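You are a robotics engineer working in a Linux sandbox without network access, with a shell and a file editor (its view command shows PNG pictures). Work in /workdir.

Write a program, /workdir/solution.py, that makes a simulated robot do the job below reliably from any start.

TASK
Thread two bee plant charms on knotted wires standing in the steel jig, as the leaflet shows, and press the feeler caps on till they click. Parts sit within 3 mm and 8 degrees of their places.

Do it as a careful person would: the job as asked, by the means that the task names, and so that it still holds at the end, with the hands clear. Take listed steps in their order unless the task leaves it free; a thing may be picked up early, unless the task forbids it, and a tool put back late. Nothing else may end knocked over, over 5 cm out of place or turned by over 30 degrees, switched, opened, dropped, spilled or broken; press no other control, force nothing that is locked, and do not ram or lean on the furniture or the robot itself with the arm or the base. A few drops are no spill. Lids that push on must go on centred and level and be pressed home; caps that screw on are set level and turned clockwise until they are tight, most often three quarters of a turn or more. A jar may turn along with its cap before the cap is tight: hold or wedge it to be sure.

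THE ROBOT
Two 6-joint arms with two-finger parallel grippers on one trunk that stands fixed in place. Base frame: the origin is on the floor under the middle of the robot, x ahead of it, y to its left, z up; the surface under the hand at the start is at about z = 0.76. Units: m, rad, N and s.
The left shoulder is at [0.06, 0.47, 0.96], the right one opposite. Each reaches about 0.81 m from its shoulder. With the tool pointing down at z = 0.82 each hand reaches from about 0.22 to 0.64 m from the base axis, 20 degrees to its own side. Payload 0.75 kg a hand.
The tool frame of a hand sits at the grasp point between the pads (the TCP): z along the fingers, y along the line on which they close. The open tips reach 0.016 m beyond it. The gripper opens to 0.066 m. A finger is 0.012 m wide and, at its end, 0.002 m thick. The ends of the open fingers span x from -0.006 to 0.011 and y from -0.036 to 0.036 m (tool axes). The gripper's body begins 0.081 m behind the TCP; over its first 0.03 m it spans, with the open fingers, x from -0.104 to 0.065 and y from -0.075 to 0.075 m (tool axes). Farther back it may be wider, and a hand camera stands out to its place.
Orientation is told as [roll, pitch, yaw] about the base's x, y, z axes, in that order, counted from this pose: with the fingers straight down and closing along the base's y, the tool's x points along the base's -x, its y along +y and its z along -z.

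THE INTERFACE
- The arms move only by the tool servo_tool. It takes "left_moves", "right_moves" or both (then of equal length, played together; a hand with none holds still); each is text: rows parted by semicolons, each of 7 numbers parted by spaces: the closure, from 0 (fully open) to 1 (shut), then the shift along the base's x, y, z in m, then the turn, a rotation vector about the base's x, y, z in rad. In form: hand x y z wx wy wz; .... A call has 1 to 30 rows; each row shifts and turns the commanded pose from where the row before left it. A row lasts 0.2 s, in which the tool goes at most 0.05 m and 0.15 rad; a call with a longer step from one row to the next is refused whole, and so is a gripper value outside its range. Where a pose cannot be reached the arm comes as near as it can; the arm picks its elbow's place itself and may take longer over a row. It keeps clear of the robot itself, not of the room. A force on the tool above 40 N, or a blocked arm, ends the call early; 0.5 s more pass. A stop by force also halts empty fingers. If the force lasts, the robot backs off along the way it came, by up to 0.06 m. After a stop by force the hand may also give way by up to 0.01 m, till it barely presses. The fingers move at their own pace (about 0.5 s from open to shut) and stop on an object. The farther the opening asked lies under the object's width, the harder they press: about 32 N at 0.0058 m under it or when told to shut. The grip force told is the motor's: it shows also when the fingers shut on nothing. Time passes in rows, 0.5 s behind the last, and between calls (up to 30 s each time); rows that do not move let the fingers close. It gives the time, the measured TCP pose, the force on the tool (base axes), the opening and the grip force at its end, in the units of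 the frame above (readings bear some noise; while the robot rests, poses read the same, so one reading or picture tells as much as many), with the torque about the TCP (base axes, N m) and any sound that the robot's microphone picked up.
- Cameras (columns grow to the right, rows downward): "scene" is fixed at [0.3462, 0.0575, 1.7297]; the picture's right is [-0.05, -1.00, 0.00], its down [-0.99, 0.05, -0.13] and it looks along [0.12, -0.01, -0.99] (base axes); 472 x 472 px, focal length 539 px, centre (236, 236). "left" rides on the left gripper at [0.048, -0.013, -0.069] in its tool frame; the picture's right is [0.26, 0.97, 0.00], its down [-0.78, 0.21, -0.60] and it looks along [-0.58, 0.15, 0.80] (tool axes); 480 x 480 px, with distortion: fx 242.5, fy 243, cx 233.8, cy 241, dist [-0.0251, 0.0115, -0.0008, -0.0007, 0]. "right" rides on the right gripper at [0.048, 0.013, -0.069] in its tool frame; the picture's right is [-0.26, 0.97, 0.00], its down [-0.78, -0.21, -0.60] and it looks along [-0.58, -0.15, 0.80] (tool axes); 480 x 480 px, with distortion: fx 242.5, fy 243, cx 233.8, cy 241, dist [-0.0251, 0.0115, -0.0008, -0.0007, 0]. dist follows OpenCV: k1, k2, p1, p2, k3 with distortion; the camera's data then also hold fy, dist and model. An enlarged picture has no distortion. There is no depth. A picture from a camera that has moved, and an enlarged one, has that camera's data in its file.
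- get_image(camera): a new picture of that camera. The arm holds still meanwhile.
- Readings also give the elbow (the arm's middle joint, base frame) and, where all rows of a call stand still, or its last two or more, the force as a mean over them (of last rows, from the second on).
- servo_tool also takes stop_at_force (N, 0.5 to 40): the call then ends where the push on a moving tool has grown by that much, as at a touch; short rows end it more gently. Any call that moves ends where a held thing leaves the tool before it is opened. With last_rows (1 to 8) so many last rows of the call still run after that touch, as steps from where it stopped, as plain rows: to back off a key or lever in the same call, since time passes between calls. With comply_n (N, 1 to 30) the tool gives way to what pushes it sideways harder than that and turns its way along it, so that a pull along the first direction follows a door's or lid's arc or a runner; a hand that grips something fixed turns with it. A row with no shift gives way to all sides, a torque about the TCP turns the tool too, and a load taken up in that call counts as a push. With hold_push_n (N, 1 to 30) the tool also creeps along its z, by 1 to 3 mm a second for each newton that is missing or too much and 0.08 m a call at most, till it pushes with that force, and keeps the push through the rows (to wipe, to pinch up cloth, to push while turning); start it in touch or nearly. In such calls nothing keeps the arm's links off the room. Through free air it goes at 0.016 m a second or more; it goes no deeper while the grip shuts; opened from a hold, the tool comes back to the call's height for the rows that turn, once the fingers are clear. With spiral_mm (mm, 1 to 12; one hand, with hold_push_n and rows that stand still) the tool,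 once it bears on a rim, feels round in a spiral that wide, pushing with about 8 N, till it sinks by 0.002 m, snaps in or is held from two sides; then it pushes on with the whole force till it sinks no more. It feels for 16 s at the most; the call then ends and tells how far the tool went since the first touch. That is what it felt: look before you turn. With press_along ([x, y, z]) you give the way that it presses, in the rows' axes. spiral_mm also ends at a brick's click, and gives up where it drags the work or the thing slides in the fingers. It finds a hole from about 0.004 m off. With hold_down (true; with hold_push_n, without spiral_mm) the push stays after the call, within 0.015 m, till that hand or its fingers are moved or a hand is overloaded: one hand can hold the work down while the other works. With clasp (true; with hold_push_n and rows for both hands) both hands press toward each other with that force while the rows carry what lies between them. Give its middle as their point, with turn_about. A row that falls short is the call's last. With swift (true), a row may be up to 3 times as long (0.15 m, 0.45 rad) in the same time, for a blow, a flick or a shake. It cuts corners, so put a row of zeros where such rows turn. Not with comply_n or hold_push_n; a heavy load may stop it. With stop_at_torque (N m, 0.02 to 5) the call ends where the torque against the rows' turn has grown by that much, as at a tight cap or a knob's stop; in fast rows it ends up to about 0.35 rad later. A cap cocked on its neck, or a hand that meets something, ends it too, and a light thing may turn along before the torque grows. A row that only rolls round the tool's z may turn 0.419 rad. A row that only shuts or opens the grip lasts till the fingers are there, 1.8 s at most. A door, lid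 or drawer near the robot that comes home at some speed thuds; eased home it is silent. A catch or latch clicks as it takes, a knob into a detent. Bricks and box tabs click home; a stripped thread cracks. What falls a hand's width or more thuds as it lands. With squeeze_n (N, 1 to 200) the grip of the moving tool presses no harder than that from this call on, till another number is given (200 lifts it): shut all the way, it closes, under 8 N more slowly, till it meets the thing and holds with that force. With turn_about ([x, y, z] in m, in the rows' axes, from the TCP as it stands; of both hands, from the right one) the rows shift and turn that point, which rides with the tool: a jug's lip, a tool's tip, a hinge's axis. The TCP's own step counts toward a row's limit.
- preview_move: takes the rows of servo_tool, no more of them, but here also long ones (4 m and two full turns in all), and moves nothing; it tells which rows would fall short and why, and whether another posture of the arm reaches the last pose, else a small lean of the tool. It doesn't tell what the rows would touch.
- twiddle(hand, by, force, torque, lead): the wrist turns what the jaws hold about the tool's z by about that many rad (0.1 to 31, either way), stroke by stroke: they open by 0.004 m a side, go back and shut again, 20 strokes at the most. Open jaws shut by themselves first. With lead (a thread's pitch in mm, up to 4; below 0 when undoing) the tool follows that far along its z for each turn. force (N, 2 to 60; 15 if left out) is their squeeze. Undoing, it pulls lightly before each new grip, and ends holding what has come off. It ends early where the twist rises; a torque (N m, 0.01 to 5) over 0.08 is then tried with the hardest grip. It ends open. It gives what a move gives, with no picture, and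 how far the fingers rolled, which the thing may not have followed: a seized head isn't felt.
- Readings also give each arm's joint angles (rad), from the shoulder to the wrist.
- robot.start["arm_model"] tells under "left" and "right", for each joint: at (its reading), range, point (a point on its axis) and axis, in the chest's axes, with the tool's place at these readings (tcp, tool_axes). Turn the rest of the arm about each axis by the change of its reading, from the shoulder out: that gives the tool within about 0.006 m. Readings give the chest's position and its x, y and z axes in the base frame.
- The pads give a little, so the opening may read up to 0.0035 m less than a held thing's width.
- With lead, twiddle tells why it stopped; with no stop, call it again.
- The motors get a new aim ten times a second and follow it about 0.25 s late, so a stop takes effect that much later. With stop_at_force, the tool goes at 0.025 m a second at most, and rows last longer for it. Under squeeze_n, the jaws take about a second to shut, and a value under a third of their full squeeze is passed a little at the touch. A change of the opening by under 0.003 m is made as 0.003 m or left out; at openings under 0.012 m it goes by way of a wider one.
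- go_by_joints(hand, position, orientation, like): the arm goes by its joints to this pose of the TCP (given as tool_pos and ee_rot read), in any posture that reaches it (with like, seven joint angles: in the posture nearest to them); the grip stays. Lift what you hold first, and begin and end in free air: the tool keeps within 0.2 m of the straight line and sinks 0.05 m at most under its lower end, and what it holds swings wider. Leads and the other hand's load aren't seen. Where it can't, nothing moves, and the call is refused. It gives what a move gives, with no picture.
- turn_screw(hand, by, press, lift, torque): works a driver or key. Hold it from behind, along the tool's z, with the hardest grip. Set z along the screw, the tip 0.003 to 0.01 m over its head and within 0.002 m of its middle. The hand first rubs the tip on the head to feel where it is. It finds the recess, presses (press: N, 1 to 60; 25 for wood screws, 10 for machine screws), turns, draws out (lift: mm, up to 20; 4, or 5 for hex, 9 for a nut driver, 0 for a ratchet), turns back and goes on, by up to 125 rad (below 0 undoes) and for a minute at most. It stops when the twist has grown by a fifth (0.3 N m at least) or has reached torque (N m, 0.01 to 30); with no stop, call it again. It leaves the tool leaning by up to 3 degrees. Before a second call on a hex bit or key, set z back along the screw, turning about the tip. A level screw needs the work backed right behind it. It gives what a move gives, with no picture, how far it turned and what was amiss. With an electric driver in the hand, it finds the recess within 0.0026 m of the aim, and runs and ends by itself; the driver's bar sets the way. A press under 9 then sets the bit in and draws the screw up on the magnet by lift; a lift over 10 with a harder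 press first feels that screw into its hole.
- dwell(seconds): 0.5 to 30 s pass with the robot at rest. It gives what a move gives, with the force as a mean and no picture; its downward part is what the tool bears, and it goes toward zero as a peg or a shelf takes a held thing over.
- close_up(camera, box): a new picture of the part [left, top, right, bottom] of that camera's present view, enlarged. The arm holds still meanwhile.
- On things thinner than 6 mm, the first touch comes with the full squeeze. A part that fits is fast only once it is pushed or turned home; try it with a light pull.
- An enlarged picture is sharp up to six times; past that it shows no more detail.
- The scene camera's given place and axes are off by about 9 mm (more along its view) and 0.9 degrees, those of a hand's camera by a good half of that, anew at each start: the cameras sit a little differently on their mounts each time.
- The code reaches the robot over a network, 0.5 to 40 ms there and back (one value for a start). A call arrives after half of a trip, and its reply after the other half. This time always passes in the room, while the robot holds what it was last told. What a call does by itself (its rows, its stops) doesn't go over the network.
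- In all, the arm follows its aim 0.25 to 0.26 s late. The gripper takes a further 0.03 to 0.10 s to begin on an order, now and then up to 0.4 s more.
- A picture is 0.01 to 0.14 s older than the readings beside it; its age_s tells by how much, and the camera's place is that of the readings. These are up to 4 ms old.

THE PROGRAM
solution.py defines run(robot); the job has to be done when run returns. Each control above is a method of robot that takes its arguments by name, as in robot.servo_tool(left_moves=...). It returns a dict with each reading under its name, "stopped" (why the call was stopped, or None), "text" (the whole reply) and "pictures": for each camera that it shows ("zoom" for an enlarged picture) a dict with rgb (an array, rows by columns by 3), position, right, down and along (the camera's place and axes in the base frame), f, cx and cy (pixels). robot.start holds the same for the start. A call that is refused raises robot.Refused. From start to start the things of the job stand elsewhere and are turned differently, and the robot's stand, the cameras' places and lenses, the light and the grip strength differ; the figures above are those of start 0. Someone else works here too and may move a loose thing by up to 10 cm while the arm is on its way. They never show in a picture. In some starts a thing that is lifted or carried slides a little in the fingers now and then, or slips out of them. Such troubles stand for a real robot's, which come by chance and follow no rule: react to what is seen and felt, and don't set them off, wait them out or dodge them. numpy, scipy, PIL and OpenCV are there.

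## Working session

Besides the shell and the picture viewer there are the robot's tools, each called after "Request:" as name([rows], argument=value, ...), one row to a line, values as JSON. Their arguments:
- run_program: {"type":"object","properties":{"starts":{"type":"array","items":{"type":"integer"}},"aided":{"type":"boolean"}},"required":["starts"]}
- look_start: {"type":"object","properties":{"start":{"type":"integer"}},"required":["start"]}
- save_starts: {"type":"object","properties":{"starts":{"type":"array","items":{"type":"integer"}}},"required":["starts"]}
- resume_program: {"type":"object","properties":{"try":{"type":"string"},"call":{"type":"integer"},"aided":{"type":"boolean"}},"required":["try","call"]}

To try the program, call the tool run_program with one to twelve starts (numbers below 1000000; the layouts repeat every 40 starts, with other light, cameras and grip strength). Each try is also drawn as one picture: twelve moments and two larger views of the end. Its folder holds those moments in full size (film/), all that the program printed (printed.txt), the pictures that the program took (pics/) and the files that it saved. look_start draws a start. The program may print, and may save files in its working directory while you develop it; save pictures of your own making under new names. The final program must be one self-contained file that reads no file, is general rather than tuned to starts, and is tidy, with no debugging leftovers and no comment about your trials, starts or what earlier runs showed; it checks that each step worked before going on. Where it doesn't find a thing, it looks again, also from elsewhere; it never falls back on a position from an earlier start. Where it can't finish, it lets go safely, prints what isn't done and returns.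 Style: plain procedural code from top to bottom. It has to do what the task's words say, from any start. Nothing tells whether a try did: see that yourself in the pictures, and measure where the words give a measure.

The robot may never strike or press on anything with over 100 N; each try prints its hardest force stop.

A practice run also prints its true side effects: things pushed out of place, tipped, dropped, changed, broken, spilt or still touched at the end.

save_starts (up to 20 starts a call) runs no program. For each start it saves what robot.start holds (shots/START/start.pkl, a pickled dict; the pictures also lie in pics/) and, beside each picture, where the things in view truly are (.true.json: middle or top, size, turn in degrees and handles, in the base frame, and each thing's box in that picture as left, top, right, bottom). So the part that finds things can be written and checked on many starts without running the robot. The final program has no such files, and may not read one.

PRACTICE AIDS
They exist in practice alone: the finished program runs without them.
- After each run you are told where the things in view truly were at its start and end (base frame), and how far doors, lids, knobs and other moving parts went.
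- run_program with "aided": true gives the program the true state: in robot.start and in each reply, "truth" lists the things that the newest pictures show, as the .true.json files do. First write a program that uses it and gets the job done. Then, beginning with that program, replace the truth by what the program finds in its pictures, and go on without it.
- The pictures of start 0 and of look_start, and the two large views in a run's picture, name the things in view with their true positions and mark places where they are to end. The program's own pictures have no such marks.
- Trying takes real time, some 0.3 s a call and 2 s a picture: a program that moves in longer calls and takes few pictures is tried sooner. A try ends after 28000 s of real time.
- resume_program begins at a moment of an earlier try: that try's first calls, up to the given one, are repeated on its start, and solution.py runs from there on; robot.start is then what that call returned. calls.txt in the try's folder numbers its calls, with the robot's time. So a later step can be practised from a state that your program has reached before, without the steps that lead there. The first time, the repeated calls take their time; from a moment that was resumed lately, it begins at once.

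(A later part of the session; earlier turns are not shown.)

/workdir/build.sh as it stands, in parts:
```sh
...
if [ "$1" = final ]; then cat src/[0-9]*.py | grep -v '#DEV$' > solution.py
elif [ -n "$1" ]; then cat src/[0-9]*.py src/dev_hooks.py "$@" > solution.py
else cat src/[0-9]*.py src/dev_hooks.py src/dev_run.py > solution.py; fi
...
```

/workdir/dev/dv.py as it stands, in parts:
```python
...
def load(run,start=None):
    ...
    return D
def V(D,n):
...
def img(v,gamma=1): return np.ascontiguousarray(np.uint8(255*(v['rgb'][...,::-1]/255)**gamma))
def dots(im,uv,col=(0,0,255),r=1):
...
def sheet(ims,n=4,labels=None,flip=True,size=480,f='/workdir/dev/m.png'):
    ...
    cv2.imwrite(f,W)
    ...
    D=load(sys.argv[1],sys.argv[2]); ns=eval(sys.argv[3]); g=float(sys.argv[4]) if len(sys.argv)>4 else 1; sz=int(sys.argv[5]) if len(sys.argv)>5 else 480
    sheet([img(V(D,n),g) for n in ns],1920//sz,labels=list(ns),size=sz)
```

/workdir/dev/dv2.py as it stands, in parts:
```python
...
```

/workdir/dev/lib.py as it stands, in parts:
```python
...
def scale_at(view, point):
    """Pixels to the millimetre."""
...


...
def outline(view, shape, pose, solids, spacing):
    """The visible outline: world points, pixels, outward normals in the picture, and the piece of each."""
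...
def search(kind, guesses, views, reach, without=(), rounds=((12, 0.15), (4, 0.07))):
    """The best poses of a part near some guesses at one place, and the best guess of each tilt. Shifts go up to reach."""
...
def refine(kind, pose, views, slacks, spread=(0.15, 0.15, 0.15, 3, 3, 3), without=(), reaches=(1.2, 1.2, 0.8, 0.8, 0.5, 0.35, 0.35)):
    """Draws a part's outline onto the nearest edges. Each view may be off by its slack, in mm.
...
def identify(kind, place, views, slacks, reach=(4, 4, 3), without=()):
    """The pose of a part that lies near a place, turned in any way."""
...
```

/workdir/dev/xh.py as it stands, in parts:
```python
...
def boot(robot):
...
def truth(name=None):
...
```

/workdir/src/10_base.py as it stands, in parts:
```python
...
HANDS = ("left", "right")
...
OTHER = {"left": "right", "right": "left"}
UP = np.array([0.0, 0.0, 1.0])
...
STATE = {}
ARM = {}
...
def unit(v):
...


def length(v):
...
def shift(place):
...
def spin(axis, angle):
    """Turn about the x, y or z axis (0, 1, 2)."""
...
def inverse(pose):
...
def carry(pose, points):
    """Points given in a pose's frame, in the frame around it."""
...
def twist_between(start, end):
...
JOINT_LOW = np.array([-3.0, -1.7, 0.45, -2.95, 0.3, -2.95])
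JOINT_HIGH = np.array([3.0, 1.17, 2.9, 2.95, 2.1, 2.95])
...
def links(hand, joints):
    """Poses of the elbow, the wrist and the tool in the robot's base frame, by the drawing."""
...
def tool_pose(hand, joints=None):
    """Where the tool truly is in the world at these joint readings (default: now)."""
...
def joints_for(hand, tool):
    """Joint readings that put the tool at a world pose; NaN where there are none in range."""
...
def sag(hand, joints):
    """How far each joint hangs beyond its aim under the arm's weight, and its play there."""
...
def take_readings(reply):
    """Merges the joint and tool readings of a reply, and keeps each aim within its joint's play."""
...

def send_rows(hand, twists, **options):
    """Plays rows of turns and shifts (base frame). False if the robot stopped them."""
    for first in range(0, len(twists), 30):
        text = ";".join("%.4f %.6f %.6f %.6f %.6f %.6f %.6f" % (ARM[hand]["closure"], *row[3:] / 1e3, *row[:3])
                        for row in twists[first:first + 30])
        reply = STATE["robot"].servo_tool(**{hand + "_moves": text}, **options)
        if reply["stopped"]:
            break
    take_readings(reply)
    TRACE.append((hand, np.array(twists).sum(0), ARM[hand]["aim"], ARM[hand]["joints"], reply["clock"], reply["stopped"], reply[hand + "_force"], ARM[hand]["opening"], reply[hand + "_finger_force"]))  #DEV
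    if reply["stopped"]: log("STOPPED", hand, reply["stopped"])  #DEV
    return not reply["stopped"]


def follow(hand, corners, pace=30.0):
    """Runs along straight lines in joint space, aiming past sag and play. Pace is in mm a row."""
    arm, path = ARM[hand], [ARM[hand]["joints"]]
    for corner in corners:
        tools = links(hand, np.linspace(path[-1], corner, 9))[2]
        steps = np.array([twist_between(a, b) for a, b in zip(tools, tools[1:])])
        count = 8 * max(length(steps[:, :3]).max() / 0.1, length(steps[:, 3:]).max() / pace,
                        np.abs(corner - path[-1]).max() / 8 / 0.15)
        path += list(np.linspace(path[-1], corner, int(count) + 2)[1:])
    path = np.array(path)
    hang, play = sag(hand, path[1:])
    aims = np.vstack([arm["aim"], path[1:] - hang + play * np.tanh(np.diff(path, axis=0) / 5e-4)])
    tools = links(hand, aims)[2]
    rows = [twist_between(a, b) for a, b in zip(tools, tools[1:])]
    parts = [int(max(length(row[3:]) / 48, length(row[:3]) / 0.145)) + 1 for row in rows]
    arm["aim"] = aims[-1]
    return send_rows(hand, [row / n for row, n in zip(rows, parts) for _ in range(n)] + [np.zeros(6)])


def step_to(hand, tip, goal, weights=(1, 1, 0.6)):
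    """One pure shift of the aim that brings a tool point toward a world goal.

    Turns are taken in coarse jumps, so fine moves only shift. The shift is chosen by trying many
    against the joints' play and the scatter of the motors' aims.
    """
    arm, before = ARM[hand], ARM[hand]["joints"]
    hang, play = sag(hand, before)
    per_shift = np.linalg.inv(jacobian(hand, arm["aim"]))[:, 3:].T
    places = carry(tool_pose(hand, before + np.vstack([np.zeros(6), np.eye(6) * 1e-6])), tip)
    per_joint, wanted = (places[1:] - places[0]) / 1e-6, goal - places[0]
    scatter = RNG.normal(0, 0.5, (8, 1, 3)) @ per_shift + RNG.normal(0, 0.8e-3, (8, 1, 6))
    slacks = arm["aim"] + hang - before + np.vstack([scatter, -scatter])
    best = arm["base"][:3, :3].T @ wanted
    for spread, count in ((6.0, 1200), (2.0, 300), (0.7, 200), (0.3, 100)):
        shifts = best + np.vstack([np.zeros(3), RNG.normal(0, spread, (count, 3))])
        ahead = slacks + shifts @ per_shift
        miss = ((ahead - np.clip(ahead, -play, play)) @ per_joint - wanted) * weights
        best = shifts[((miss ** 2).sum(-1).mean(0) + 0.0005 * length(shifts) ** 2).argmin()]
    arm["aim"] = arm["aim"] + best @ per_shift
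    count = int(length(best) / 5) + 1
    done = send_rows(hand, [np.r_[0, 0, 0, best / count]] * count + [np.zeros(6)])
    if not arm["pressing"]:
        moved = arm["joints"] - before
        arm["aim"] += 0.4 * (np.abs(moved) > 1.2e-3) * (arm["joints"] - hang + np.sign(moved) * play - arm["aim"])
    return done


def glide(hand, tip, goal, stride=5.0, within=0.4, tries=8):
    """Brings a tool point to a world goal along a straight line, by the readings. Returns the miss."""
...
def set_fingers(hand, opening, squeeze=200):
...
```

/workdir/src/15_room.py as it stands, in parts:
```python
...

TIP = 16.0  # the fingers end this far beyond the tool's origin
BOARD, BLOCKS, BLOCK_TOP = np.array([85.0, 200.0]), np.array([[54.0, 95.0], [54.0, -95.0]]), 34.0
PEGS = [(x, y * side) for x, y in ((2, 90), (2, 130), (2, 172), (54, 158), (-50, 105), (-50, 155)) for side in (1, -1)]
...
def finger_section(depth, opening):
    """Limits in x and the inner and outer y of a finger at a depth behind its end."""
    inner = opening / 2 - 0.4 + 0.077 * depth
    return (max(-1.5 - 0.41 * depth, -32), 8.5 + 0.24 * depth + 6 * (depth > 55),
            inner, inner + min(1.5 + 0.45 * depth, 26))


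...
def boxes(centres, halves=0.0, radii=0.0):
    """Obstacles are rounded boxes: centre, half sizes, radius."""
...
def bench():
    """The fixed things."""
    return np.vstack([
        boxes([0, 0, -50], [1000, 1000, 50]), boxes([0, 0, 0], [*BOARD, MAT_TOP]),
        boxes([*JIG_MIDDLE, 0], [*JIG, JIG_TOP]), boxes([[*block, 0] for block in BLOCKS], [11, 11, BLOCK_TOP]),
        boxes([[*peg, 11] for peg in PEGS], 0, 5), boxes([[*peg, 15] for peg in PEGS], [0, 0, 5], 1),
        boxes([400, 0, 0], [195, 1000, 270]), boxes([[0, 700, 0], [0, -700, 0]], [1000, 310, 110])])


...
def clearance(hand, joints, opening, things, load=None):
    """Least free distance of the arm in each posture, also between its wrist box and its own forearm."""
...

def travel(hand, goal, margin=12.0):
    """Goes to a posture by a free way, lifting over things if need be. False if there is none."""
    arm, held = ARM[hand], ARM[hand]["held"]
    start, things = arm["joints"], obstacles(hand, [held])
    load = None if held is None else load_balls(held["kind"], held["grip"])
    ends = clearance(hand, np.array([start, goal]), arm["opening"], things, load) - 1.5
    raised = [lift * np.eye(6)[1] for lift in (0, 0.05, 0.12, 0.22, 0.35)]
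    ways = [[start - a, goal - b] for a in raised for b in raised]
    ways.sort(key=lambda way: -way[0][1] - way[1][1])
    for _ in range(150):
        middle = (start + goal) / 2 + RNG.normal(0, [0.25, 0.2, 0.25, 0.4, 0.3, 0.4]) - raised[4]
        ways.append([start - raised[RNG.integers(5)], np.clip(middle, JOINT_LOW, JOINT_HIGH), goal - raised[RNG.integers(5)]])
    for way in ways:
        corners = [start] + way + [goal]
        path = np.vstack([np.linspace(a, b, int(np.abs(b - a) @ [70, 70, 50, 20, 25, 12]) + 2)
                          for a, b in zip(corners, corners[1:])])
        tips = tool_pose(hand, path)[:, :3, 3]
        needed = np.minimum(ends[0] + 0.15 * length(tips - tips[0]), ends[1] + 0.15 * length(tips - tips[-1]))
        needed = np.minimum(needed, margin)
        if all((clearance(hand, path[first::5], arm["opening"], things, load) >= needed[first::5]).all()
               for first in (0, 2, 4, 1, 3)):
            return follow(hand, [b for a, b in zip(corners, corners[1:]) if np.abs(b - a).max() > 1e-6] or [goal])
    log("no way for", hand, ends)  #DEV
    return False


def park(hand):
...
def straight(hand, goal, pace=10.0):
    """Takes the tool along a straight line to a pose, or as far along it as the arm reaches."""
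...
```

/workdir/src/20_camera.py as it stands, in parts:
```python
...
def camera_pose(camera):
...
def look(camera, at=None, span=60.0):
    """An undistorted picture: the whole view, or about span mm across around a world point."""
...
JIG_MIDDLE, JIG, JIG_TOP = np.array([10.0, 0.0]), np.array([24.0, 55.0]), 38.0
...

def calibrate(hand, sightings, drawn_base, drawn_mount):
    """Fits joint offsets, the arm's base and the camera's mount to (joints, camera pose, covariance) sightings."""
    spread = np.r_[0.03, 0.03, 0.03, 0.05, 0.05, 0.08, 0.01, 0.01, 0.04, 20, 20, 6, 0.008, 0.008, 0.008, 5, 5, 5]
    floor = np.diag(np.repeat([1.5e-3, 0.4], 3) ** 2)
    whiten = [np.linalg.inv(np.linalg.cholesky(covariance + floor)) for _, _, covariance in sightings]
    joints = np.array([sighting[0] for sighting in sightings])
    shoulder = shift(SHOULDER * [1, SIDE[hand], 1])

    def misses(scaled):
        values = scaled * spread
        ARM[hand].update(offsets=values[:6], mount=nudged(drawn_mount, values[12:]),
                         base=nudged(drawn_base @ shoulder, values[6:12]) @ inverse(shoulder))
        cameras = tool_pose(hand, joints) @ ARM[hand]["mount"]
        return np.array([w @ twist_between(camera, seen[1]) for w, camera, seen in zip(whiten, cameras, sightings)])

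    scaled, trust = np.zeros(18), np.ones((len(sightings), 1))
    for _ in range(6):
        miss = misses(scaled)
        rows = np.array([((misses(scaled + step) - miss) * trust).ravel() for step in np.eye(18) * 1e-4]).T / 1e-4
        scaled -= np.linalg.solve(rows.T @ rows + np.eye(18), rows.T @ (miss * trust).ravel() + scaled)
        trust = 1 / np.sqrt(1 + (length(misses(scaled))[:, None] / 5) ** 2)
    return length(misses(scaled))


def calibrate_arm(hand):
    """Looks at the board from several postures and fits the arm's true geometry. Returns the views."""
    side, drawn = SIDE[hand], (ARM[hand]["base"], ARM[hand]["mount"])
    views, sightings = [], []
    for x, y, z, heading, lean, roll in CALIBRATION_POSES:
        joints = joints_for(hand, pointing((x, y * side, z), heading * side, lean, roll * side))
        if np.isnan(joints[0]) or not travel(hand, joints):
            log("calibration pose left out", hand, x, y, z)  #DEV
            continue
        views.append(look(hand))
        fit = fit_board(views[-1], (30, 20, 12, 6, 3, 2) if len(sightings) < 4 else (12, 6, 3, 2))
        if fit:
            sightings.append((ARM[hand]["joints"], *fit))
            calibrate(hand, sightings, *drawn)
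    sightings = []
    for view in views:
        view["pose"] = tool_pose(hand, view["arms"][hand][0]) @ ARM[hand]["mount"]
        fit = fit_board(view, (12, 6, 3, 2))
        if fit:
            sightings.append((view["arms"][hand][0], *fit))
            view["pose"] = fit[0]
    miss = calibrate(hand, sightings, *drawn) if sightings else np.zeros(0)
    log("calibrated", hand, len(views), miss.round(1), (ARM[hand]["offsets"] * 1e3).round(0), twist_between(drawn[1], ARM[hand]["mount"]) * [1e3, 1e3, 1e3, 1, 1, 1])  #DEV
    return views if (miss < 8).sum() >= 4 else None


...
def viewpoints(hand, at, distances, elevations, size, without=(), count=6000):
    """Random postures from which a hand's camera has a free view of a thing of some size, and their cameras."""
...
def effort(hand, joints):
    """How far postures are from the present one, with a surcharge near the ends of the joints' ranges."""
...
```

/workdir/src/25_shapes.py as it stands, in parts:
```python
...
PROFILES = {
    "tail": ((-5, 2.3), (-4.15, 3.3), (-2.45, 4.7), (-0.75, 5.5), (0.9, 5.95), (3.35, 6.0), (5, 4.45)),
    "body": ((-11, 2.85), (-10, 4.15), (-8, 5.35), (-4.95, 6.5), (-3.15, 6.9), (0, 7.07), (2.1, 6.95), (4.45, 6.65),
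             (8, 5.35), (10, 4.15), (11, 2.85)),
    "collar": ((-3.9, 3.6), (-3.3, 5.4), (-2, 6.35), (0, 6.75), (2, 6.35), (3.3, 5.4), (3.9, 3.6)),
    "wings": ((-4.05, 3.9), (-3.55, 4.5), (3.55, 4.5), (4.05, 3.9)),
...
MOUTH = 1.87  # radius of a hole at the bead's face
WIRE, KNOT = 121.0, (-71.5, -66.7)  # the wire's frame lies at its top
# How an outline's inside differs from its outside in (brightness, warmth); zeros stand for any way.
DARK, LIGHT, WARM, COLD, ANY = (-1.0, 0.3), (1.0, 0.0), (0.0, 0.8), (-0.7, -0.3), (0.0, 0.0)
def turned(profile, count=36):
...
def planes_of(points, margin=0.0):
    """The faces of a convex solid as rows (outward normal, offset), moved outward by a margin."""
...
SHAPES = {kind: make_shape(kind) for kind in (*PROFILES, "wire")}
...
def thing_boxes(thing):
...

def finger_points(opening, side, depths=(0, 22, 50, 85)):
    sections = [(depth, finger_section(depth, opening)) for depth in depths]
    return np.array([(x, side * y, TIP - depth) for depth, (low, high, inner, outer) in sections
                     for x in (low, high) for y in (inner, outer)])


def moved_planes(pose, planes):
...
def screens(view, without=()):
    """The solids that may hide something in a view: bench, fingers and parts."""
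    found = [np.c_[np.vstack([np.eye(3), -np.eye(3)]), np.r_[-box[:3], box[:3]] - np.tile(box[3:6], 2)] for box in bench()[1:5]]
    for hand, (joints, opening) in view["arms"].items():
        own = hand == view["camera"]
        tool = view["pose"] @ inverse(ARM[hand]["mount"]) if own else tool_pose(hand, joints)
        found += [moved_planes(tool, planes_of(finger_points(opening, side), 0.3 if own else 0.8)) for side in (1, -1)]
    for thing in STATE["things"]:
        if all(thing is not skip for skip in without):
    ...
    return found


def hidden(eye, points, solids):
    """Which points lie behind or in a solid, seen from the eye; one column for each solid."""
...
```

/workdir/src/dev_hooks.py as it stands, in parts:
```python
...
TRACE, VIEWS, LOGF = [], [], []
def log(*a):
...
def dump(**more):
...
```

View /workdir/dev/m.png

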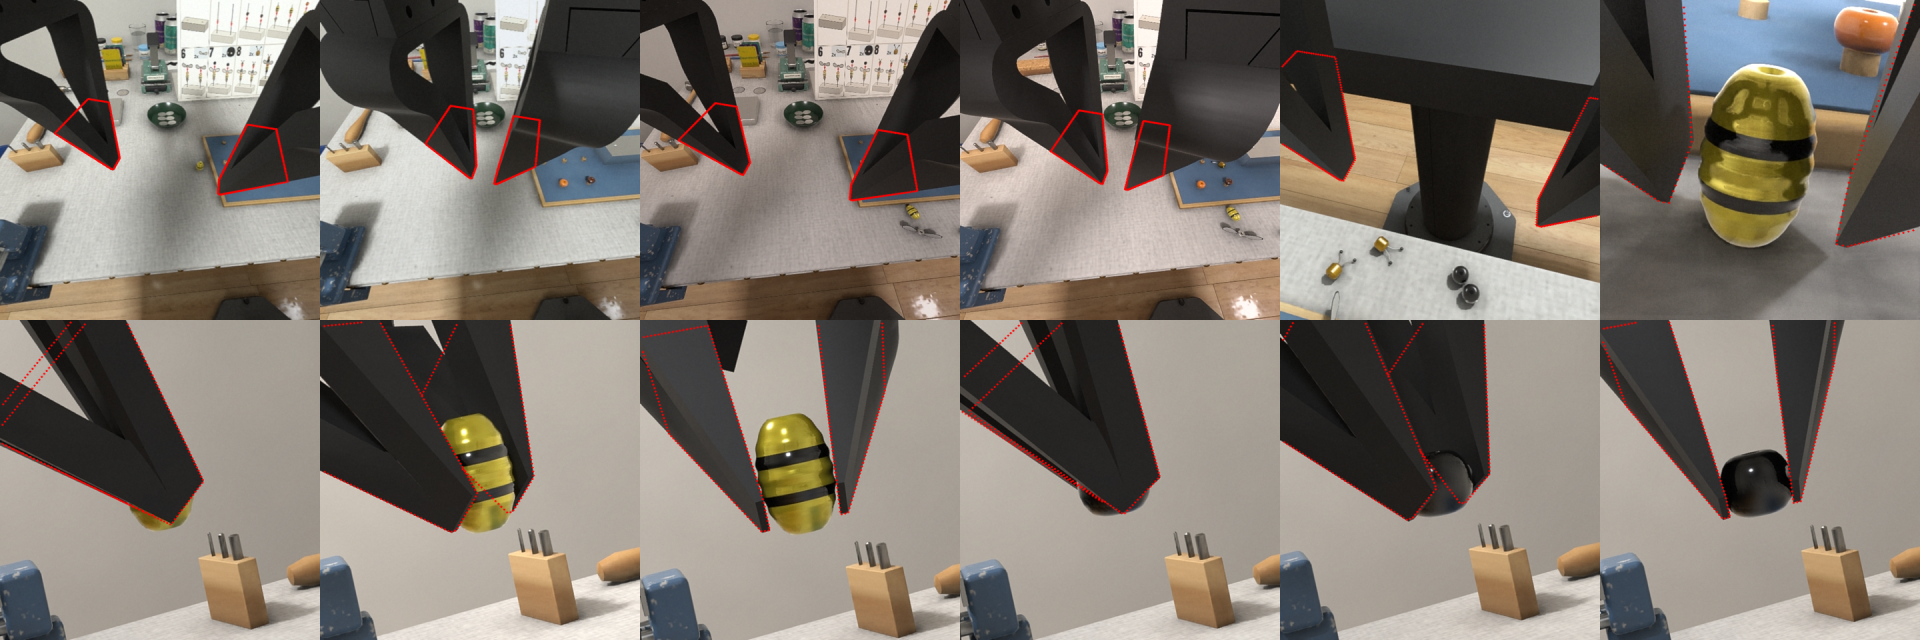

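```bash
cd /workdir && python - <<'E'
s=open('src/15_room.py').read()
s=s.replace('TIP = 16.0 ','TIP = 16.3 ')
s=s.replace('''    inner = opening / 2 - 0.4 + 0.077 * depth
    return (max(-1.5 - 0.41 * depth, -32), 8.5 + 0.24 * depth + 6 * (depth > 55),
            inner, inner + min(1.5 + 0.45 * depth, 26))''','''    inner, root = opening / 2 + 0.108 * min(depth, 34), max(depth - 34, 0)
    return (max(-0.9 - 0.364 * depth - 0.1 * root, -32), 8.8 + 0.2 * depth + 0.25 * root,
            inner, inner + min(1.45 + 0.34 * depth + 0.45 * root, 28))''')
s=s.replace('''[1000, 310, 110])])''','''[1000, 310, 110]),
        boxes(carry(ARM["left"]["base"], [0, 0, 700]), [165, 560, 230])])''').replace('"""The fixed things."""','"""The fixed things: table, board, jig, blocks, pegs, the clutter behind and beside them, and the robot\'s trunk."""')
s=s.replace('''def travel(hand, goal, margin=12.0):
    """Goes to a posture by a free way, lifting over things if need be. False if there is none."""''','''def free_way(hand, goal, margin, wander):
    """Postures that lead to a goal posture clear of everything, lifting over things if need be; None if none do."""''')
s=s.replace('''    ways = [[start - a, goal - b] for a in raised for b in raised]
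''','''    ways = [[start - a, goal - b] for a in raised for b in raised if not wander]
''')
s=s.replace('''            return follow(hand, [b for a, b in zip(corners, corners[1:]) if np.abs(b - a).max() > 1e-6] or [goal])
    log("no way for", hand, ends)  #DEV
    return False
''','''            return [b for a, b in zip(corners, corners[1:]) if np.abs(b - a).max() > 1e-6] or [goal]
    log("no way for", hand, ends)  #DEV
    return None


def travel(hand, goal, margin=12.0):
    """Goes to a posture, by another way if the arm falls short. False if it doesn't get there."""
    for attempt in range(0 if np.isnan(goal).any() else 3):
        corners = free_way(hand, goal, margin, attempt > 0)
        if corners is None or follow(hand, corners):
            return corners is not None
    return False
''')
open('src/15_room.py','w').write(s)

s=open('src/10_base.py').read()
i=s.index('def send_rows'); j=s.index('def step_to')
s=s[:i]+'''def send_rows(hand, twists, **options):
    """Plays up to 30 rows of turns and shifts (base frame). False if the robot stopped them."""
    text = ";".join("%.4f %.6f %.6f %.6f %.6f %.6f %.6f" % (ARM[hand]["closure"], *row[3:] / 1e3, *row[:3]) for row in twists)
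    reply = STATE["robot"].servo_tool(**{hand + "_moves": text}, **options)
    take_readings(reply)
    TRACE.append((hand, np.array(twists).sum(0), ARM[hand]["aim"], ARM[hand]["joints"], reply["clock"], reply["stopped"], reply[hand + "_force"], ARM[hand]["opening"], reply[hand + "_finger_force"]))  #DEV
    note(hand, reply)  #DEV
    return not reply["stopped"]


def follow(hand, corners, pace=30.0):
    """Runs along straight lines in joint space, aiming past sag and play. Pace is in mm a row."""
    arm, path = ARM[hand], [ARM[hand]["joints"]]
    for corner in corners:
        tools = links(hand, np.linspace(path[-1], corner, 9))[2]
        steps = np.array([twist_between(a, b) for a, b in zip(tools, tools[1:])])
        count = 8 * max(length(steps[:, :3]).max() / 0.1, length(steps[:, 3:]).max() / pace,
                        np.abs(corner - path[-1]).max() / 8 / 0.15)
        path += list(np.linspace(path[-1], corner, int(count) + 2)[1:])
    path = np.array(path)
    hang, play = sag(hand, path[1:])
    aims = path[1:] - hang + play * np.tanh(np.diff(path, axis=0) / 5e-4)
    for first in range(0, len(aims), 24):
        tools = links(hand, np.vstack([arm["aim"], aims[first:first + 24]]))[2]
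        rows = [twist_between(a, b) for a, b in zip(tools, tools[1:])]
        parts = [int(max(length(row[3:]) / 48, length(row[:3]) / 0.145)) + 1 for row in rows]
        arm["aim"], wanted = aims[:first + 24][-1], path[:first + 25][-1]
        done = send_rows(hand, ([row / n for row, n in zip(rows, parts) for _ in range(n)] + [np.zeros(6)])[:30])
        if not done or np.abs(arm["joints"] - wanted).max() > 0.06:
            log("fell short", hand, arm["joints"], wanted, STATE["reply"]["text"][:300])  #DEV
            return False
    return True


'''+s[j:]
open('src/10_base.py','w').write(s)

s=open('src/20_camera.py').read()
s=s.replace('def calibrate(hand, sightings, drawn_base, drawn_mount):','def calibrate(hand, sightings, drawn_base, drawn_mount, pad_seen=None):')
s=s.replace('''        return np.array([w @ twist_between(camera, seen[1]) for w, camera, seen in zip(whiten, cameras, sightings)])

    scaled, trust = np.zeros(18), np.ones((len(sightings), 1))''','''        pad = np.zeros(3) if pad_seen is None else (carry(ARM[hand]["mount"], pad_seen) - PAD) / [0.15, 0.05, 0.25]
        return np.array([w @ twist_between(camera, seen[1]) for w, camera, seen in zip(whiten, cameras, sightings)]
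                        + [np.r_[pad, 0, 0, 0]])

    scaled, trust = np.zeros(18), np.ones((len(sightings) + 1, 1))''')
s=s.replace('''    return length(misses(scaled))


def calibrate_arm''','''    return length(misses(scaled))[:-1]


def find_pad(hand, views):
    """Where the middle of the pads lies in the camera's frame, from the outline of the fingers."""
    fingers = [finger_points(ARM[hand]["opening"], side, (0, 34)) - PAD for side in (1, -1)]
    SHAPES["fingers"] = dict(pieces=[(points, DARK, 1) for points in fingers], balls=np.array([[0, 0, 0, 1.0]]),
                             solids=[planes_of(points, -0.1) for points in fingers])
    aloft = shift(600 * UP)
    copies = [dict(view, pose=aloft @ ARM[hand]["mount"], arms={}) for view in views]
    fit = refine("fingers", aloft @ shift(PAD), copies, [0.01] * len(views), (0.002, 0.002, 0.002, 2, 2, 2),
                 reaches=(2.5, 2.5, 1.5, 1, 0.7, 0.7))
    log("pad", hand, fit["pose"][:3, 3] - 600 * UP - PAD, round(fit["score"], 2))  #DEV
    return carry(inverse(copies[0]["pose"]), fit["pose"][:3, 3])


def calibrate_arm''')
s=s.replace('miss = calibrate(hand, sightings, *drawn) if sightings','miss = calibrate(hand, sightings, *drawn, find_pad(hand, views)) if sightings')
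open('src/20_camera.py','w').write(s)
s=open('src/15_room.py').read()
s=s.replace('BOARD, BLOCKS,','PAD = np.array([4.0, 0.0, 13.0])  # where they hold small things\nBOARD, BLOCKS,')
open('src/15_room.py','w').write(s)
s=open('src/25_shapes.py').read()
s=s.replace('WIRE, KNOT = 121.0, (-71.5, -66.7)','WIRE, KNOT = 121.0, (-71.8, -66.9)').replace('depths=(0, 22, 50, 85)','depths=(0, 34, 55, 85)')
s=s.replace('''        found += [moved_planes(tool, planes_of(finger_points(opening, side), 0.3 if own else 0.8)) for side in (1, -1)]''','''        found += [moved_planes(tool, planes_of(finger_points(opening, side, depths), 0.25 if own else 0.7))
                  for side in (1, -1) for depths in ((0, 34), (34, 55, 85))]''').replace('def finger_points(opening, side, depths=(0, 34, 55, 85)):','def finger_points(opening, side, depths):')
open('src/25_shapes.py','w').write(s)
open('src/dev_hooks.py','a').write('''
def note(hand, reply):
    import re
    if reply["stopped"]: log("STOPPED", hand, reply["stopped"])
    if set(reply) - STATE.setdefault("keys", set(reply)): log("KEYS", {k: reply[k] for k in set(reply) - STATE["keys"]})
    m = re.findall(r"[^.\\n]*(?:click|thud|sound|hear|short)[^.\\n]*", reply["text"])
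    if m: log("TEXT", m)
def show(pose):
    return "%s yaw %.1f tilt %.1f" % (pose[:3, 3], np.degrees(np.arctan2(pose[1, 0], pose[0, 0])), np.degrees(np.arccos(np.clip(pose[2, 2], -1, 1))))
def mark(views, kind, fit):
    for v, o in zip(views, fit["offsets"]):
        if "n" in v: VIEWS[v["n"]].setdefault("marks", []).append((kind, fit["pose"], o + (v["centre"] - VIEWS[v["n"]]["centre"]) / scale_at(v, fit["pose"][:3, 3]), fit["score"]))
''')
E
python - <<'E'
s=open('/workdir/dev/dv.py').read()
s=s.replace('''    sheet([img(V(D,n),g) for n in ns]''','''    ns=[n for n in ns if n<len(D['views'])]; STATE['things']=[]
    def marked(n):
        v=V(D,n); im=img(v,g)
        for h in HANDS: ARM[h].update(v['cal'][h])
        last={}
        for kind,T,o,sc in v.get('marks',[]): last.setdefault(kind,(T,o))
        for kind,(T,o) in last.items():
            px=outline(v,SHAPES[kind],T,screens(v),0.7)[1]; dots(im,px+o*scale_at(v,T[:3,3]),(0,0,255) if kind!='wire' else (0,255,0),1)
        return im
    sheet([marked(n) for n in ns]''')
open('/workdir/dev/dv.py','w').write(s)
E
cat > src/40_grips.py <<'E'
# ---------------------------------------------------------------- choosing grips

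HOLES = np.array([[10.0, 35.0], [10.0, -35.0]])
WIRE_TOP = 133.3
ROUND = ("wire", "tail", "body", "collar")  # parts that may sit at any turn about the wire
ORDER = ("wire", "tail", "body", "collar", "wings", "head", "cap")
# Height of each part's origin in the finished charm.
SEATS = dict(wire=WIRE_TOP, tail=71.5, body=87.5, collar=102.5, wings=110.5, head=120.5, cap=131.8)


def level_angle(pose):
    """The turn about a part's own z that brings its y level."""
    return np.arctan2(pose[2, 1], pose[2, 0]) if abs(pose[2, 2]) < 0.9 else 0.0


def make_grips(kind, pose):
    """All the ways to hold a part: its pose in the tool frame, its width, a cost, and whether the hole stays free."""
    if kind == "wings":
        ways = [(spin(2, angle), 9, 0, True) for angle in (np.pi / 2, -np.pi / 2)]
        ways += [(shift(4.55 * UP) @ spin(2, angle), 55, 1.5, True) for angle in (0, np.pi)]
        ways += [(spin(0, angle), 8.1, 0, False) for angle in (np.pi / 2, -np.pi / 2)]
    else:
        height, width = dict(wire=(np.mean(KNOT), 5.4), tail=(1.8, 12)).get(kind) or (0, 2 * max(r for _, r in PROFILES[kind]))
        ways = [(shift(height * UP) @ spin(2, angle), width, 0, True) for angle in level_angle(pose) + np.radians(np.arange(0, 360, 12))]
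    pitches = spin(1, np.radians(np.arange(0, 360, 7.5)))
    pads = [((0, 0, -0.8), 0), ((0, 0, 0.5), 0.25), ((1.5, 0, 0.5), 0.4), ((-1.5, 0, 0.5), 0.4)]
    grips = [(shift(PAD + pad) @ pitches @ inverse(way), width, cost + extra, free) for way, width, cost, free in ways for pad, extra in pads]
    return dict(grip=np.vstack([row[0] for row in grips]),
                **{name: np.repeat([row[column] for row in grips], len(pitches)) for column, name in ((1, "width"), (2, "cost"), (3, "free"))})


def strain(joints):
    """A cost for postures near the ends of the joints' ranges; infinite where there is no posture."""
    room = np.minimum(joints - JOINT_LOW, JOINT_HIGH - joints)
    return np.nan_to_num(4 * np.maximum(0.25 - room, 0).sum(-1), nan=np.inf)


def reach_cost(hand, tools, openings, things, lifts=(0, 12, 35), need=(0.4, 3.0), load=None):
    """The cost of coming straight down to each tool pose. Less room than need[0] is barred, more than need[1] is free."""
    joints = np.array([joints_for(hand, shift(lift * UP) @ tools) for lift in lifts])
    cost = np.where(np.ptp(joints, axis=0).max(-1) < 0.6, strain(joints).max(0), np.inf)
    for opening in np.unique(openings):
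        tried = np.isfinite(cost) & (openings == opening)
        if tried.any():
            room = clearance(hand, joints[:, tried], opening, things, load).min(0)
            cost[tried] += np.where(room < need[0], np.inf, 2 * np.maximum(1 - room / need[1], 0) ** 2)
    return cost


def pick_cost(hand, kind, pose, grips, things):
    """For each grip, the cost of taking or laying down a part at a pose, and how wide the fingers open for it."""
    tools, costs, spares = pose @ inverse(grips["grip"]), [], np.array([9.0, 6.0, 3.5])
    lifts = (0, 12, 35) if kind != "wire" else (0, 20, 45)
    for spare, extra in zip(spares, (0, 0.3, 1.2)):
        costs.append(reach_cost(hand, tools, grips["width"] + spare, things, lifts) + extra)
    return np.min(costs, 0), grips["width"] + spares[np.argmin(costs, 0)]


def thread_cost(hand, kind, hole, grips, things):
    """For each grip, the cost of threading a part at a hole of the jig, and the part's turn about the wire for it."""
    turns = np.radians(np.arange(0, 360, 12) if kind in ROUND else [0] if kind == "head" else [0, 180])
    attitudes = np.round(grips["grip"][:, 2, :3] if kind in ROUND else grips["grip"][:, :3, :3].reshape(-1, 9), 3)
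    if kind in ROUND:
        attitudes = np.round(grips["grip"][:, :3, 2], 3)
    _, firsts, which = np.unique(np.c_[attitudes + 0.0, grips["width"]], axis=0, return_index=True, return_inverse=True)
    tools = (shift([*HOLES[hole], SEATS[kind]]) @ spin(2, turns))[:, None] @ inverse(grips["grip"][firsts])
    rise = 45 if kind == "wire" else WIRE_TOP + 15 - PROFILES[kind][0][0] - SEATS[kind]
    openings = np.tile(grips["width"][firsts] + 4, len(turns))
    costs = reach_cost(hand, tools.reshape(-1, 4, 4), openings, things, (1, rise / 2, rise), (0.5, 6)).reshape(len(turns), -1)
    sight = unit(carry(tools, PAD) - carry(tools, ARM[hand]["mount"][:3, 3]))
    costs += (np.maximum(-np.degrees(np.arcsin(sight[..., 2])) - 15, 0) / 30) ** 2 + 4 * np.maximum(tools[..., 2, 2] + 0.3, 0)
    best = tools[costs.argmin(0), np.arange(len(firsts))][which] @ grips["grip"]
    return np.where(grips["free"], costs.min(0)[which], np.inf), np.arctan2(best[:, 1, 0], best[:, 0, 0])


E
cat > src/50_handle.py <<'E'
# ---------------------------------------------------------------- looking at parts, taking and threading them

SURE = 0.55  # the edge score from which a fit is believed


def middle_of(thing):
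    return carry(thing["pose"], dict(wire=np.mean(KNOT), wings=3, cap=5).get(thing["kind"], 0) * UP)


def span_of(thing):
    return dict(wire=75, wings=72, cap=40).get(thing["kind"], 34) + 2 * thing.get("doubt", 0)


def look_from_elsewhere(hand, thing, views, elevations=(25, 75), facing=np.zeros(3)):
    """One more close picture of a thing, from a side that the given views don't cover; None if there is no such place."""
    at = middle_of(thing)
    joints, cameras = viewpoints(hand, at, (115, 190), elevations, span_of(thing) * 0.6, [thing])
    sides = unit(cameras - at)
    cost = 0.35 * effort(hand, joints) + length(cameras - at) / 80 - sides @ facing
    for view in views:
        cost += 4 * np.exp(5 * (np.abs(sides @ unit(view["pose"][:3, 3] - at)) - 1))
    for choice in np.argsort(cost)[:40:10]:
        if travel(hand, joints[choice]):
            return look(hand, at, span_of(thing))
    return None


def nearer_hand(place):
    return "left" if carry(inverse(ARM["left"]["base"]), place)[1] > 0 else "right"


def inspect(thing):
    """Finds the exact pose of a thing that lies about where it is thought to be."""
    hand, views = nearer_hand(thing["pose"][:3, 3]), []
    park(OTHER[hand])
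    for count in range(3 if thing["kind"] == "head" else 2):
        view = look_from_elsewhere(hand, thing, views, (20, 75) if thing["kind"] != "wire" else (5, 35))
        views += [view] if view else []
    if thing["kind"] == "wire":
        fit = fit_wire(thing, views, [0.4] * len(views), 0.025, 2)
    else:
        fit = identify(thing["kind"], thing["pose"][:3, 3], views, [0.5] * len(views), (thing["doubt"] + 2, thing["doubt"] + 2, 4), [thing])
    mark(views, thing["kind"], fit); log("inspect", thing["kind"], show(fit["pose"]), round(fit["score"], 2))  #DEV
    thing.update(pose=fit["pose"], doubt=0, views=views)
    return fit["score"] > SURE


def fit_wire(wire, views, slacks, lean, spread, without=()):
    """The pose of a standing wire, which may have leant over by some angle since it was last seen."""
    foot, fits = wire["pose"] @ shift([0, 0, 12 - WIRE]), []
    for angle, size in [(0, 0)] + [(angle, size) for size in (lean / 2, lean) for angle in np.arange(8) * np.pi / 4 + size]:
        guess = foot @ spin(2, angle) @ spin(1, size) @ spin(2, -angle) @ shift([0, 0, WIRE - 12])
        fits.append(refine("wire", guess, views, slacks, (0.008, 0.008, 0.001, spread, spread, 0.7), [wire, *without], (0.8, 0.6, 0.4, 0.3)))
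    return max(fits, key=lambda fit: fit["evidence"])


def refit(thing, views, slacks, reach=2.0, turn=0.1):
    """The pose of a thing that may have shifted by up to reach since it was last seen."""
    kind, pose = thing["kind"], thing["pose"]
    if kind == "wire":
        shifts = [pose] + [shift(place) @ pose for place in turned([(0, reach / 2), (0, reach)], 6)]
        fit = max((refine(kind, guess, views, slacks, (turn / 4, turn / 4, 0.001, reach, reach, reach), [thing]) for guess in shifts), key=lambda fit: fit["evidence"])
    else:
        guesses = [pose] + search(kind, [pose], views, (reach,) * 3, [thing], ((1, turn),))
        fit = max((refine(kind, guess, views, slacks, (turn,) * 3 + (reach / 2,) * 3, [thing]) for guess in guesses), key=lambda fit: fit["evidence"])
    mark(views, kind, fit); log("  refit", kind, show(fit["pose"]), twist_between(pose, fit["pose"]) * [57, 57, 57, 1, 1, 1], round(fit["score"], 2), round(fit["evidence"]))  #DEV
    return fit


def rise(hand, height, careful=0.0):
    """Lifts the tool straight up, the first part of the way in small steps."""
    start = tool_pose(hand)
    if careful:
        glide(hand, PAD, carry(start, PAD) + careful * UP, 4, 1.5, 1)
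    return straight(hand, shift(height * UP) @ start)


def take(hand, thing, grip, opening, squeeze):
    """Picks a thing up with a grip. False if it isn't there or isn't held."""
    kind, arm = thing["kind"], ARM[hand]
    set_fingers(hand, opening)
    if not travel(hand, joints_for(hand, shift(32 * UP) @ thing["pose"] @ inverse(grip))):
        return False
    views = thing["views"][-2:]
    for height in (16, 0):
        view = look(hand, middle_of(thing), span_of(thing))
        fit = refit(thing, views + [view], [0.7] * len(views) + [0.02], 2.5 if height else 1.2, 0.04)
        thing["pose"] = fit["pose"]
        if height:
            straight(hand, shift(height * UP) @ thing["pose"] @ inverse(grip))
            glide(hand, grip[:3, 3], thing["pose"][:3, 3] + 7 * UP, 5, 0.8, 0)
    point = carry(inverse(thing["pose"] @ inverse(grip)), middle_of(thing) if kind == "wire" else thing["pose"][:3, 3])
    miss = glide(hand, point, carry(thing["pose"] @ inverse(grip), point), 3.5, 0.5, 4)
    log("  at grip", kind, carry(inverse(tool_pose(hand)), carry(thing["pose"] @ inverse(grip), point)) - point)  #DEV
    set_fingers(hand, 0, squeeze)
    thing["grip"], arm["held"] = inverse(tool_pose(hand)) @ thing["pose"], thing
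    log("  shut", arm["opening"], STATE["reply"][hand + "_finger_force"])  #DEV
    rise(hand, 45 if kind == "wire" else 32, 28 if kind == "wire" else 8)
    thing["pose"] = tool_pose(hand) @ thing["grip"]
    fit = refit(thing, [look(hand, middle_of(thing), span_of(thing))], [0.02], 1.5, 0.1)
    thing["pose"], thing["grip"] = fit["pose"], inverse(tool_pose(hand)) @ fit["pose"]
    return fit["score"] > SURE


def watch(hand, at, thing):
    """Brings a hand's camera to a place from which it sees what the other hand holds and the point below it."""
    holder = OTHER[hand]
    joints, cameras = viewpoints(hand, at - 6 * UP, (120, 210), (0, 35), 30, STATE["things"], 9000)
    sides = unit(cameras - at)
    own = unit(camera_pose(holder)[:3, 3] - at)
    cost = 0.2 * effort(hand, joints) + length(cameras - at) / 100 + 1.5 * sides[:, 2] + 3 * (unit(sides[:, :2]) @ unit(own[:2])) ** 2
    solids = screens(dict(camera=hand, arms={holder: (ARM[holder]["joints"], ARM[holder]["opening"])}), [thing])
    marks = np.vstack([carry(thing["pose"], SHAPES[thing["kind"]]["pieces"][0][0][::7]) if thing["kind"] != "wire" else at, at + np.outer([-3, 0, 3], UP)])
    for choice in np.argsort(cost)[:150]:
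        blocked = hidden(cameras[choice], marks, solids).any(1)
        cost[choice] += 2 * blocked[:-3].mean() + 3 * blocked[-3:].mean() - 100
    return any(travel(hand, joints[choice]) for choice in np.argsort(cost)[:20:5])


def corrected(views, fit):
    """The views, each shifted by the offset that a fit found for it."""
    return [dict(view, centre=view["centre"] + offset * scale_at(view, fit["pose"][:3, 3])) for view, offset in zip(views, fit["offsets"])]


def measure(hand, thing, wire, reach):
    """Looks with both hands and updates the grip of the held part and the pose of the wire below it."""
    thing["pose"] = tool_pose(hand) @ thing["grip"]
    at = (middle_of(thing) + wire["pose"][:3, 3]) / 2 - 4 * UP
    views = [look(camera, at, span_of(thing) + 14) for camera in (hand, OTHER[hand])]
    for view in views:
        view["centre"] = view["centre"] + thing.get("offsets", {}).get(view["camera"], 0) * scale_at(view, at)
    fit = refit(thing, views, [0.02, reach / 2], reach, 0.08)
    thing["offsets"] = {view["camera"]: offset + thing.get("offsets", {}).get(view["camera"], 0) for view, offset in zip(views, fit["offsets"])}
    thing["pose"], thing["grip"] = fit["pose"], inverse(tool_pose(hand)) @ fit["pose"]
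    views = corrected(views, fit)
    found = fit_wire(wire, views, [0.02, 0.02], reach / 100, 1)
    mark(views, "wire", found); log("  wire", show(found["pose"]), round(found["score"], 2), round(found["evidence"]), "offset", thing["offsets"][OTHER[hand]])  #DEV
    wire["pose"] = found["pose"]


def upright(place, turn):
    return shift(place) @ spin(2, turn)


def thread(hand, thing, wire, hole, turn, stop=None):
    kind = thing["kind"]
    mouth = PROFILES[kind][0][0] * UP
    thing["offsets"] = {}
    if not travel(hand, joints_for(hand, upright(wire["pose"][:3, 3] + 14 * UP - mouth, turn) @ inverse(thing["grip"]))):
        return False
    thing["pose"] = tool_pose(hand) @ thing["grip"]
    watch(OTHER[hand], wire["pose"][:3, 3] + 7 * UP, thing)
    measure(hand, thing, wire, 3.0)
    if length(twist_between(thing["pose"], upright([0, 0, 0], turn))[:3]) > 0.03:
        straight(hand, upright(wire["pose"][:3, 3] + 10 * UP - mouth, turn) @ inverse(thing["grip"]))
    glide(hand, carry(thing["grip"], mouth), wire["pose"][:3, 3] + 5 * UP, 4, 0.8, 2)
    measure(hand, thing, wire, 1.2)
    top, tip = wire["pose"][:3, 3], carry(thing["grip"], mouth)
    for height in (3, 2, 1, 0, -1.5, -3, -5):
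        step_to(hand, tip, top + height * UP, (1, 1, 0.3))
        log("   down", height, carry(tool_pose(hand), tip) - top, STATE["reply"][hand + "_force"])  #DEV
    measure(hand, thing, wire, 2.0)
    log("  in", carry(inverse(wire["pose"]), carry(thing["pose"], mouth)))  #DEV
    if kind == "cap":
        return True
    tip = thing["grip"][:3, 3]
    miss = glide(hand, tip, np.r_[HOLES[hole], SEATS[kind] + (stop or 1.5)], 4, 1.0, 1)
    log("  seated", show(tool_pose(hand) @ thing["grip"]), STATE["reply"][hand + "_force"])  #DEV
    thing["pose"] = tool_pose(hand) @ thing["grip"]
    look(OTHER[hand], middle_of(thing), 80)
    let_go(hand, thing, WIRE_TOP + 15 - thing["pose"][2, 3])
    thing["pose"] = upright([*HOLES[hole], SEATS[kind]], turn)
    look(OTHER[hand], middle_of(thing), 80)
    return True


def let_go(hand, thing, height, spare=6):
    set_fingers(hand, ARM[hand]["opening"] + spare)
    ARM[hand]["held"] = None
    rise(hand, height, 8)


def stand_wire(hand, wire, hole, turn):
    end = np.array([0, 0, -WIRE])
    mouth = np.r_[HOLES[hole], JIG_TOP]
    if not travel(hand, joints_for(hand, upright(mouth + 12 * UP - end, turn) @ inverse(wire["grip"]))):
        return False
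    wire["pose"] = tool_pose(hand) @ wire["grip"]
    watch(OTHER[hand], mouth + 12 * UP, wire)
    views = [look(camera, mouth + 30 * UP, 85) for camera in (hand, OTHER[hand])]
    fit = refit(wire, views, [0.02, 1.0], 2.0, 0.15)
    wire["grip"] = inverse(tool_pose(hand)) @ fit["pose"]
    straight(hand, upright(mouth + 8 * UP - end, turn) @ inverse(wire["grip"]))
    tip = carry(wire["grip"], end)
    glide(hand, tip, mouth + 3 * UP, 3, 0.8, 2)
    for camera in (hand, OTHER[hand]): look(camera, mouth + 5 * UP, 30)
    for height in (1, -1, -3, -6, -10, -14, -18, -21, -23, -25, -27, -29):
        step_to(hand, tip, mouth + height * UP, (1, 1, 0.3))
        log("   down", height, carry(tool_pose(hand), tip) - mouth, STATE["reply"][hand + "_force"])  #DEV
    look(OTHER[hand], mouth + 30 * UP, 85)
    wire["pose"] = tool_pose(hand) @ wire["grip"]
    let_go(hand, wire, 85, 8)
    wire["pose"] = upright([*HOLES[hole], WIRE_TOP], turn)
    views = [look(OTHER[hand], mouth + 40 * UP, 100), look(hand, mouth + 70 * UP, 100)]
    fit = fit_wire(wire, views, [0.7, 0.7], 0.03, 2)
    mark(views, "wire", fit); log("  stands", show(fit["pose"]), round(fit["score"], 2))  #DEV
    wire["pose"] = fit["pose"]
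    return True


E
cat > dev/x5.py <<'E'
KIND={'tail bead':'tail','collar bead':'collar','striped body bead':'body','eyed head bead':'head','eyelet with wings':'wings','feeler cap':'cap','knotted twin wire':'wire'}
def from_truth(robot):
    truth(); r = robot.get_image(camera="scene"); things = []
    for t in r["truth"]:
        if t["name"] in KIND:
            c = np.array(t["centre"]) * 1e3 - STATE["tb"]; k = KIND[t["name"]]
            if k == "wire": c = np.array([54, 95 * np.sign(c[1]), WIRE_TOP])
            things.append(dict(kind=k, pose=shift(c), doubt=dict(wire=2, cap=7, wings=7).get(k, 2)))
    STATE["things"] = things
def do(kind, hole, wires, squeeze=10, which=None):
    cands = [t for t in STATE["things"] if t["kind"] == kind and "hole" not in t]
    thing = max(cands, key=lambda t: t["pose"][1, 3] * HOLES[hole][1]) if which is None else cands[which]
    log("=====", kind, hole)
    inspect(thing)
    grips = make_grips(kind, thing["pose"]); best = []
    t0 = time.process_time()
    for hand in HANDS:
        obs = np.vstack([bench()] + [thing_boxes(t) for t in STATE["things"] if t is not thing])
        a, openings = pick_cost(hand, kind, thing["pose"], grips, obs)
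        obs = np.vstack([bench()] + [thing_boxes(t) for t in STATE["things"] if t is not thing and not (t.get("hole") == hole and t["kind"] == "wire")])
        b, turns = thread_cost(hand, kind, hole, grips, obs)
        c = a + b + grips["cost"]; i = c.argmin(); best.append((c[i], hand, i, openings[i], turns[i], a[i], b[i], np.isfinite(a).sum(), np.isfinite(b).sum()))
    log(best, time.process_time() - t0)
    c, hand, i, opening, turn = min(best)[:5]
    if not np.isfinite(c): return False
    park(OTHER[hand]); T = thing["pose"] @ inverse(grips["grip"][i]); log("tool z", T[:3, 2], "x", T[:3, 0], "width", grips["width"][i])
    ok = take(hand, thing, grips["grip"][i], opening, squeeze if grips["width"][i] < 50 else 4)
    log("took", ok)
    if kind == "wire": stand_wire(hand, thing, hole, turn); wires[hole] = thing
    else: thread(hand, thing, wires[hole], hole, turn)
    thing["hole"] = hole
    if kind != "cap":
        set_fingers(hand, 66)
    return hand, thing
def run(robot):
    try:
        boot(robot); from_truth(robot); wires = {}
        for kind in ORDER[:4]: do(kind, 0, wires)
    finally: dump()
E
sed -i 's/^def thing_boxes.*//' dev/x4.py; ./build.sh dev/xh.py dev/x5.py; cat > dev/c11.py <<'E'
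from dv2 import *
D=load(17,0); STATE['things']=[]
for kind,T in (('wire',shift([54,95,133.3])),('tail',shift([-50,105,20])),('body',shift([-2,224,11])),('wings',shift([-74,-51,16])),('head',shift([-140,31,6])),('cap',shift([-146,-35,6.5])@spin(1,1.83))):
    t=time.time(); g=make_grips(kind,T)
    for h in HANDS:
        a,o=pick_cost(h,kind,T,g,bench()); t1=time.time(); b,tu=thread_cost(h,kind,0,g,bench()); c=a+b+g['cost']; i=c.argmin()
        print(kind,h,len(a),np.isfinite(a).sum(),np.isfinite(b).sum(),'%.2f %.2f'%(a[i],b[i]),o[i],(T@inverse(g['grip'][i]))[:3,2],(spin(2,tu[i])@inverse(g['grip'][i]))[:3,2],'%.1f %.1f'%(t1-t,time.time()-t1)); t=time.time()
E
cd dev; python c11.py
```

```text
wire left 5760 1033 2280 0.00 0.00 14.4 [ 0.71  0.   -0.71] [ 0.71  0.   -0.71] 0.6 0.1
wire right 5760 0 1320 inf inf 14.4 [0. 0. 1.] [0. 0. 1.] 0.0 0.0
tail left 5760 1340 2280 0.00 0.00 21.0 [ 0.71  0.   -0.71] [ 0.71  0.   -0.71] 0.8 0.0
tail right 5760 11 1320 1.21 0.31 21.0 [ 0.35  0.61 -0.71] [ 0.57  0.42 -0.71] 0.0 0.0
body left 5760 1193 2520 0.00 0.00 23.14 [ 0.69  0.15 -0.71] [ 0.71  0.   -0.71] 0.7 0.1
body right 5760 0 1680 inf inf 23.14 [0. 0. 1.] [0. 0. 1.] 0.0 0.0
wings left 1152 106 376 0.34 0.03 18.0 [ 0.   -0.61 -0.79] [ 0.   -0.61 -0.79] 0.1 0.0
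wings right 1152 106 64 0.39 1.39 18.0 [ 0.    0.79 -0.61] [ 0.    0.79 -0.61] 0.1 0.0
head left 5760 980 1200 0.28 0.03 22.52 [ 0.61  0.   -0.79] [ 0.61  0.   -0.79] 1.0 0.1
head right 5760 253 340 0.75 0.07 22.52 [ 0.57  0.42 -0.71] [ 0.57  0.42 -0.71] 0.3 0.0
cap left 5760 144 2464 0.78 0.68 19.939999999999998 [-0.38 -0.   -0.92] [ 0.99 -0.   -0.13] 0.8 0.1
cap right 5760 117 728 2.02 1.32 16.939999999999998 [-0.37  0.21 -0.9 ] [ 0.97  0.21 -0.13] 0.6 0.0
```

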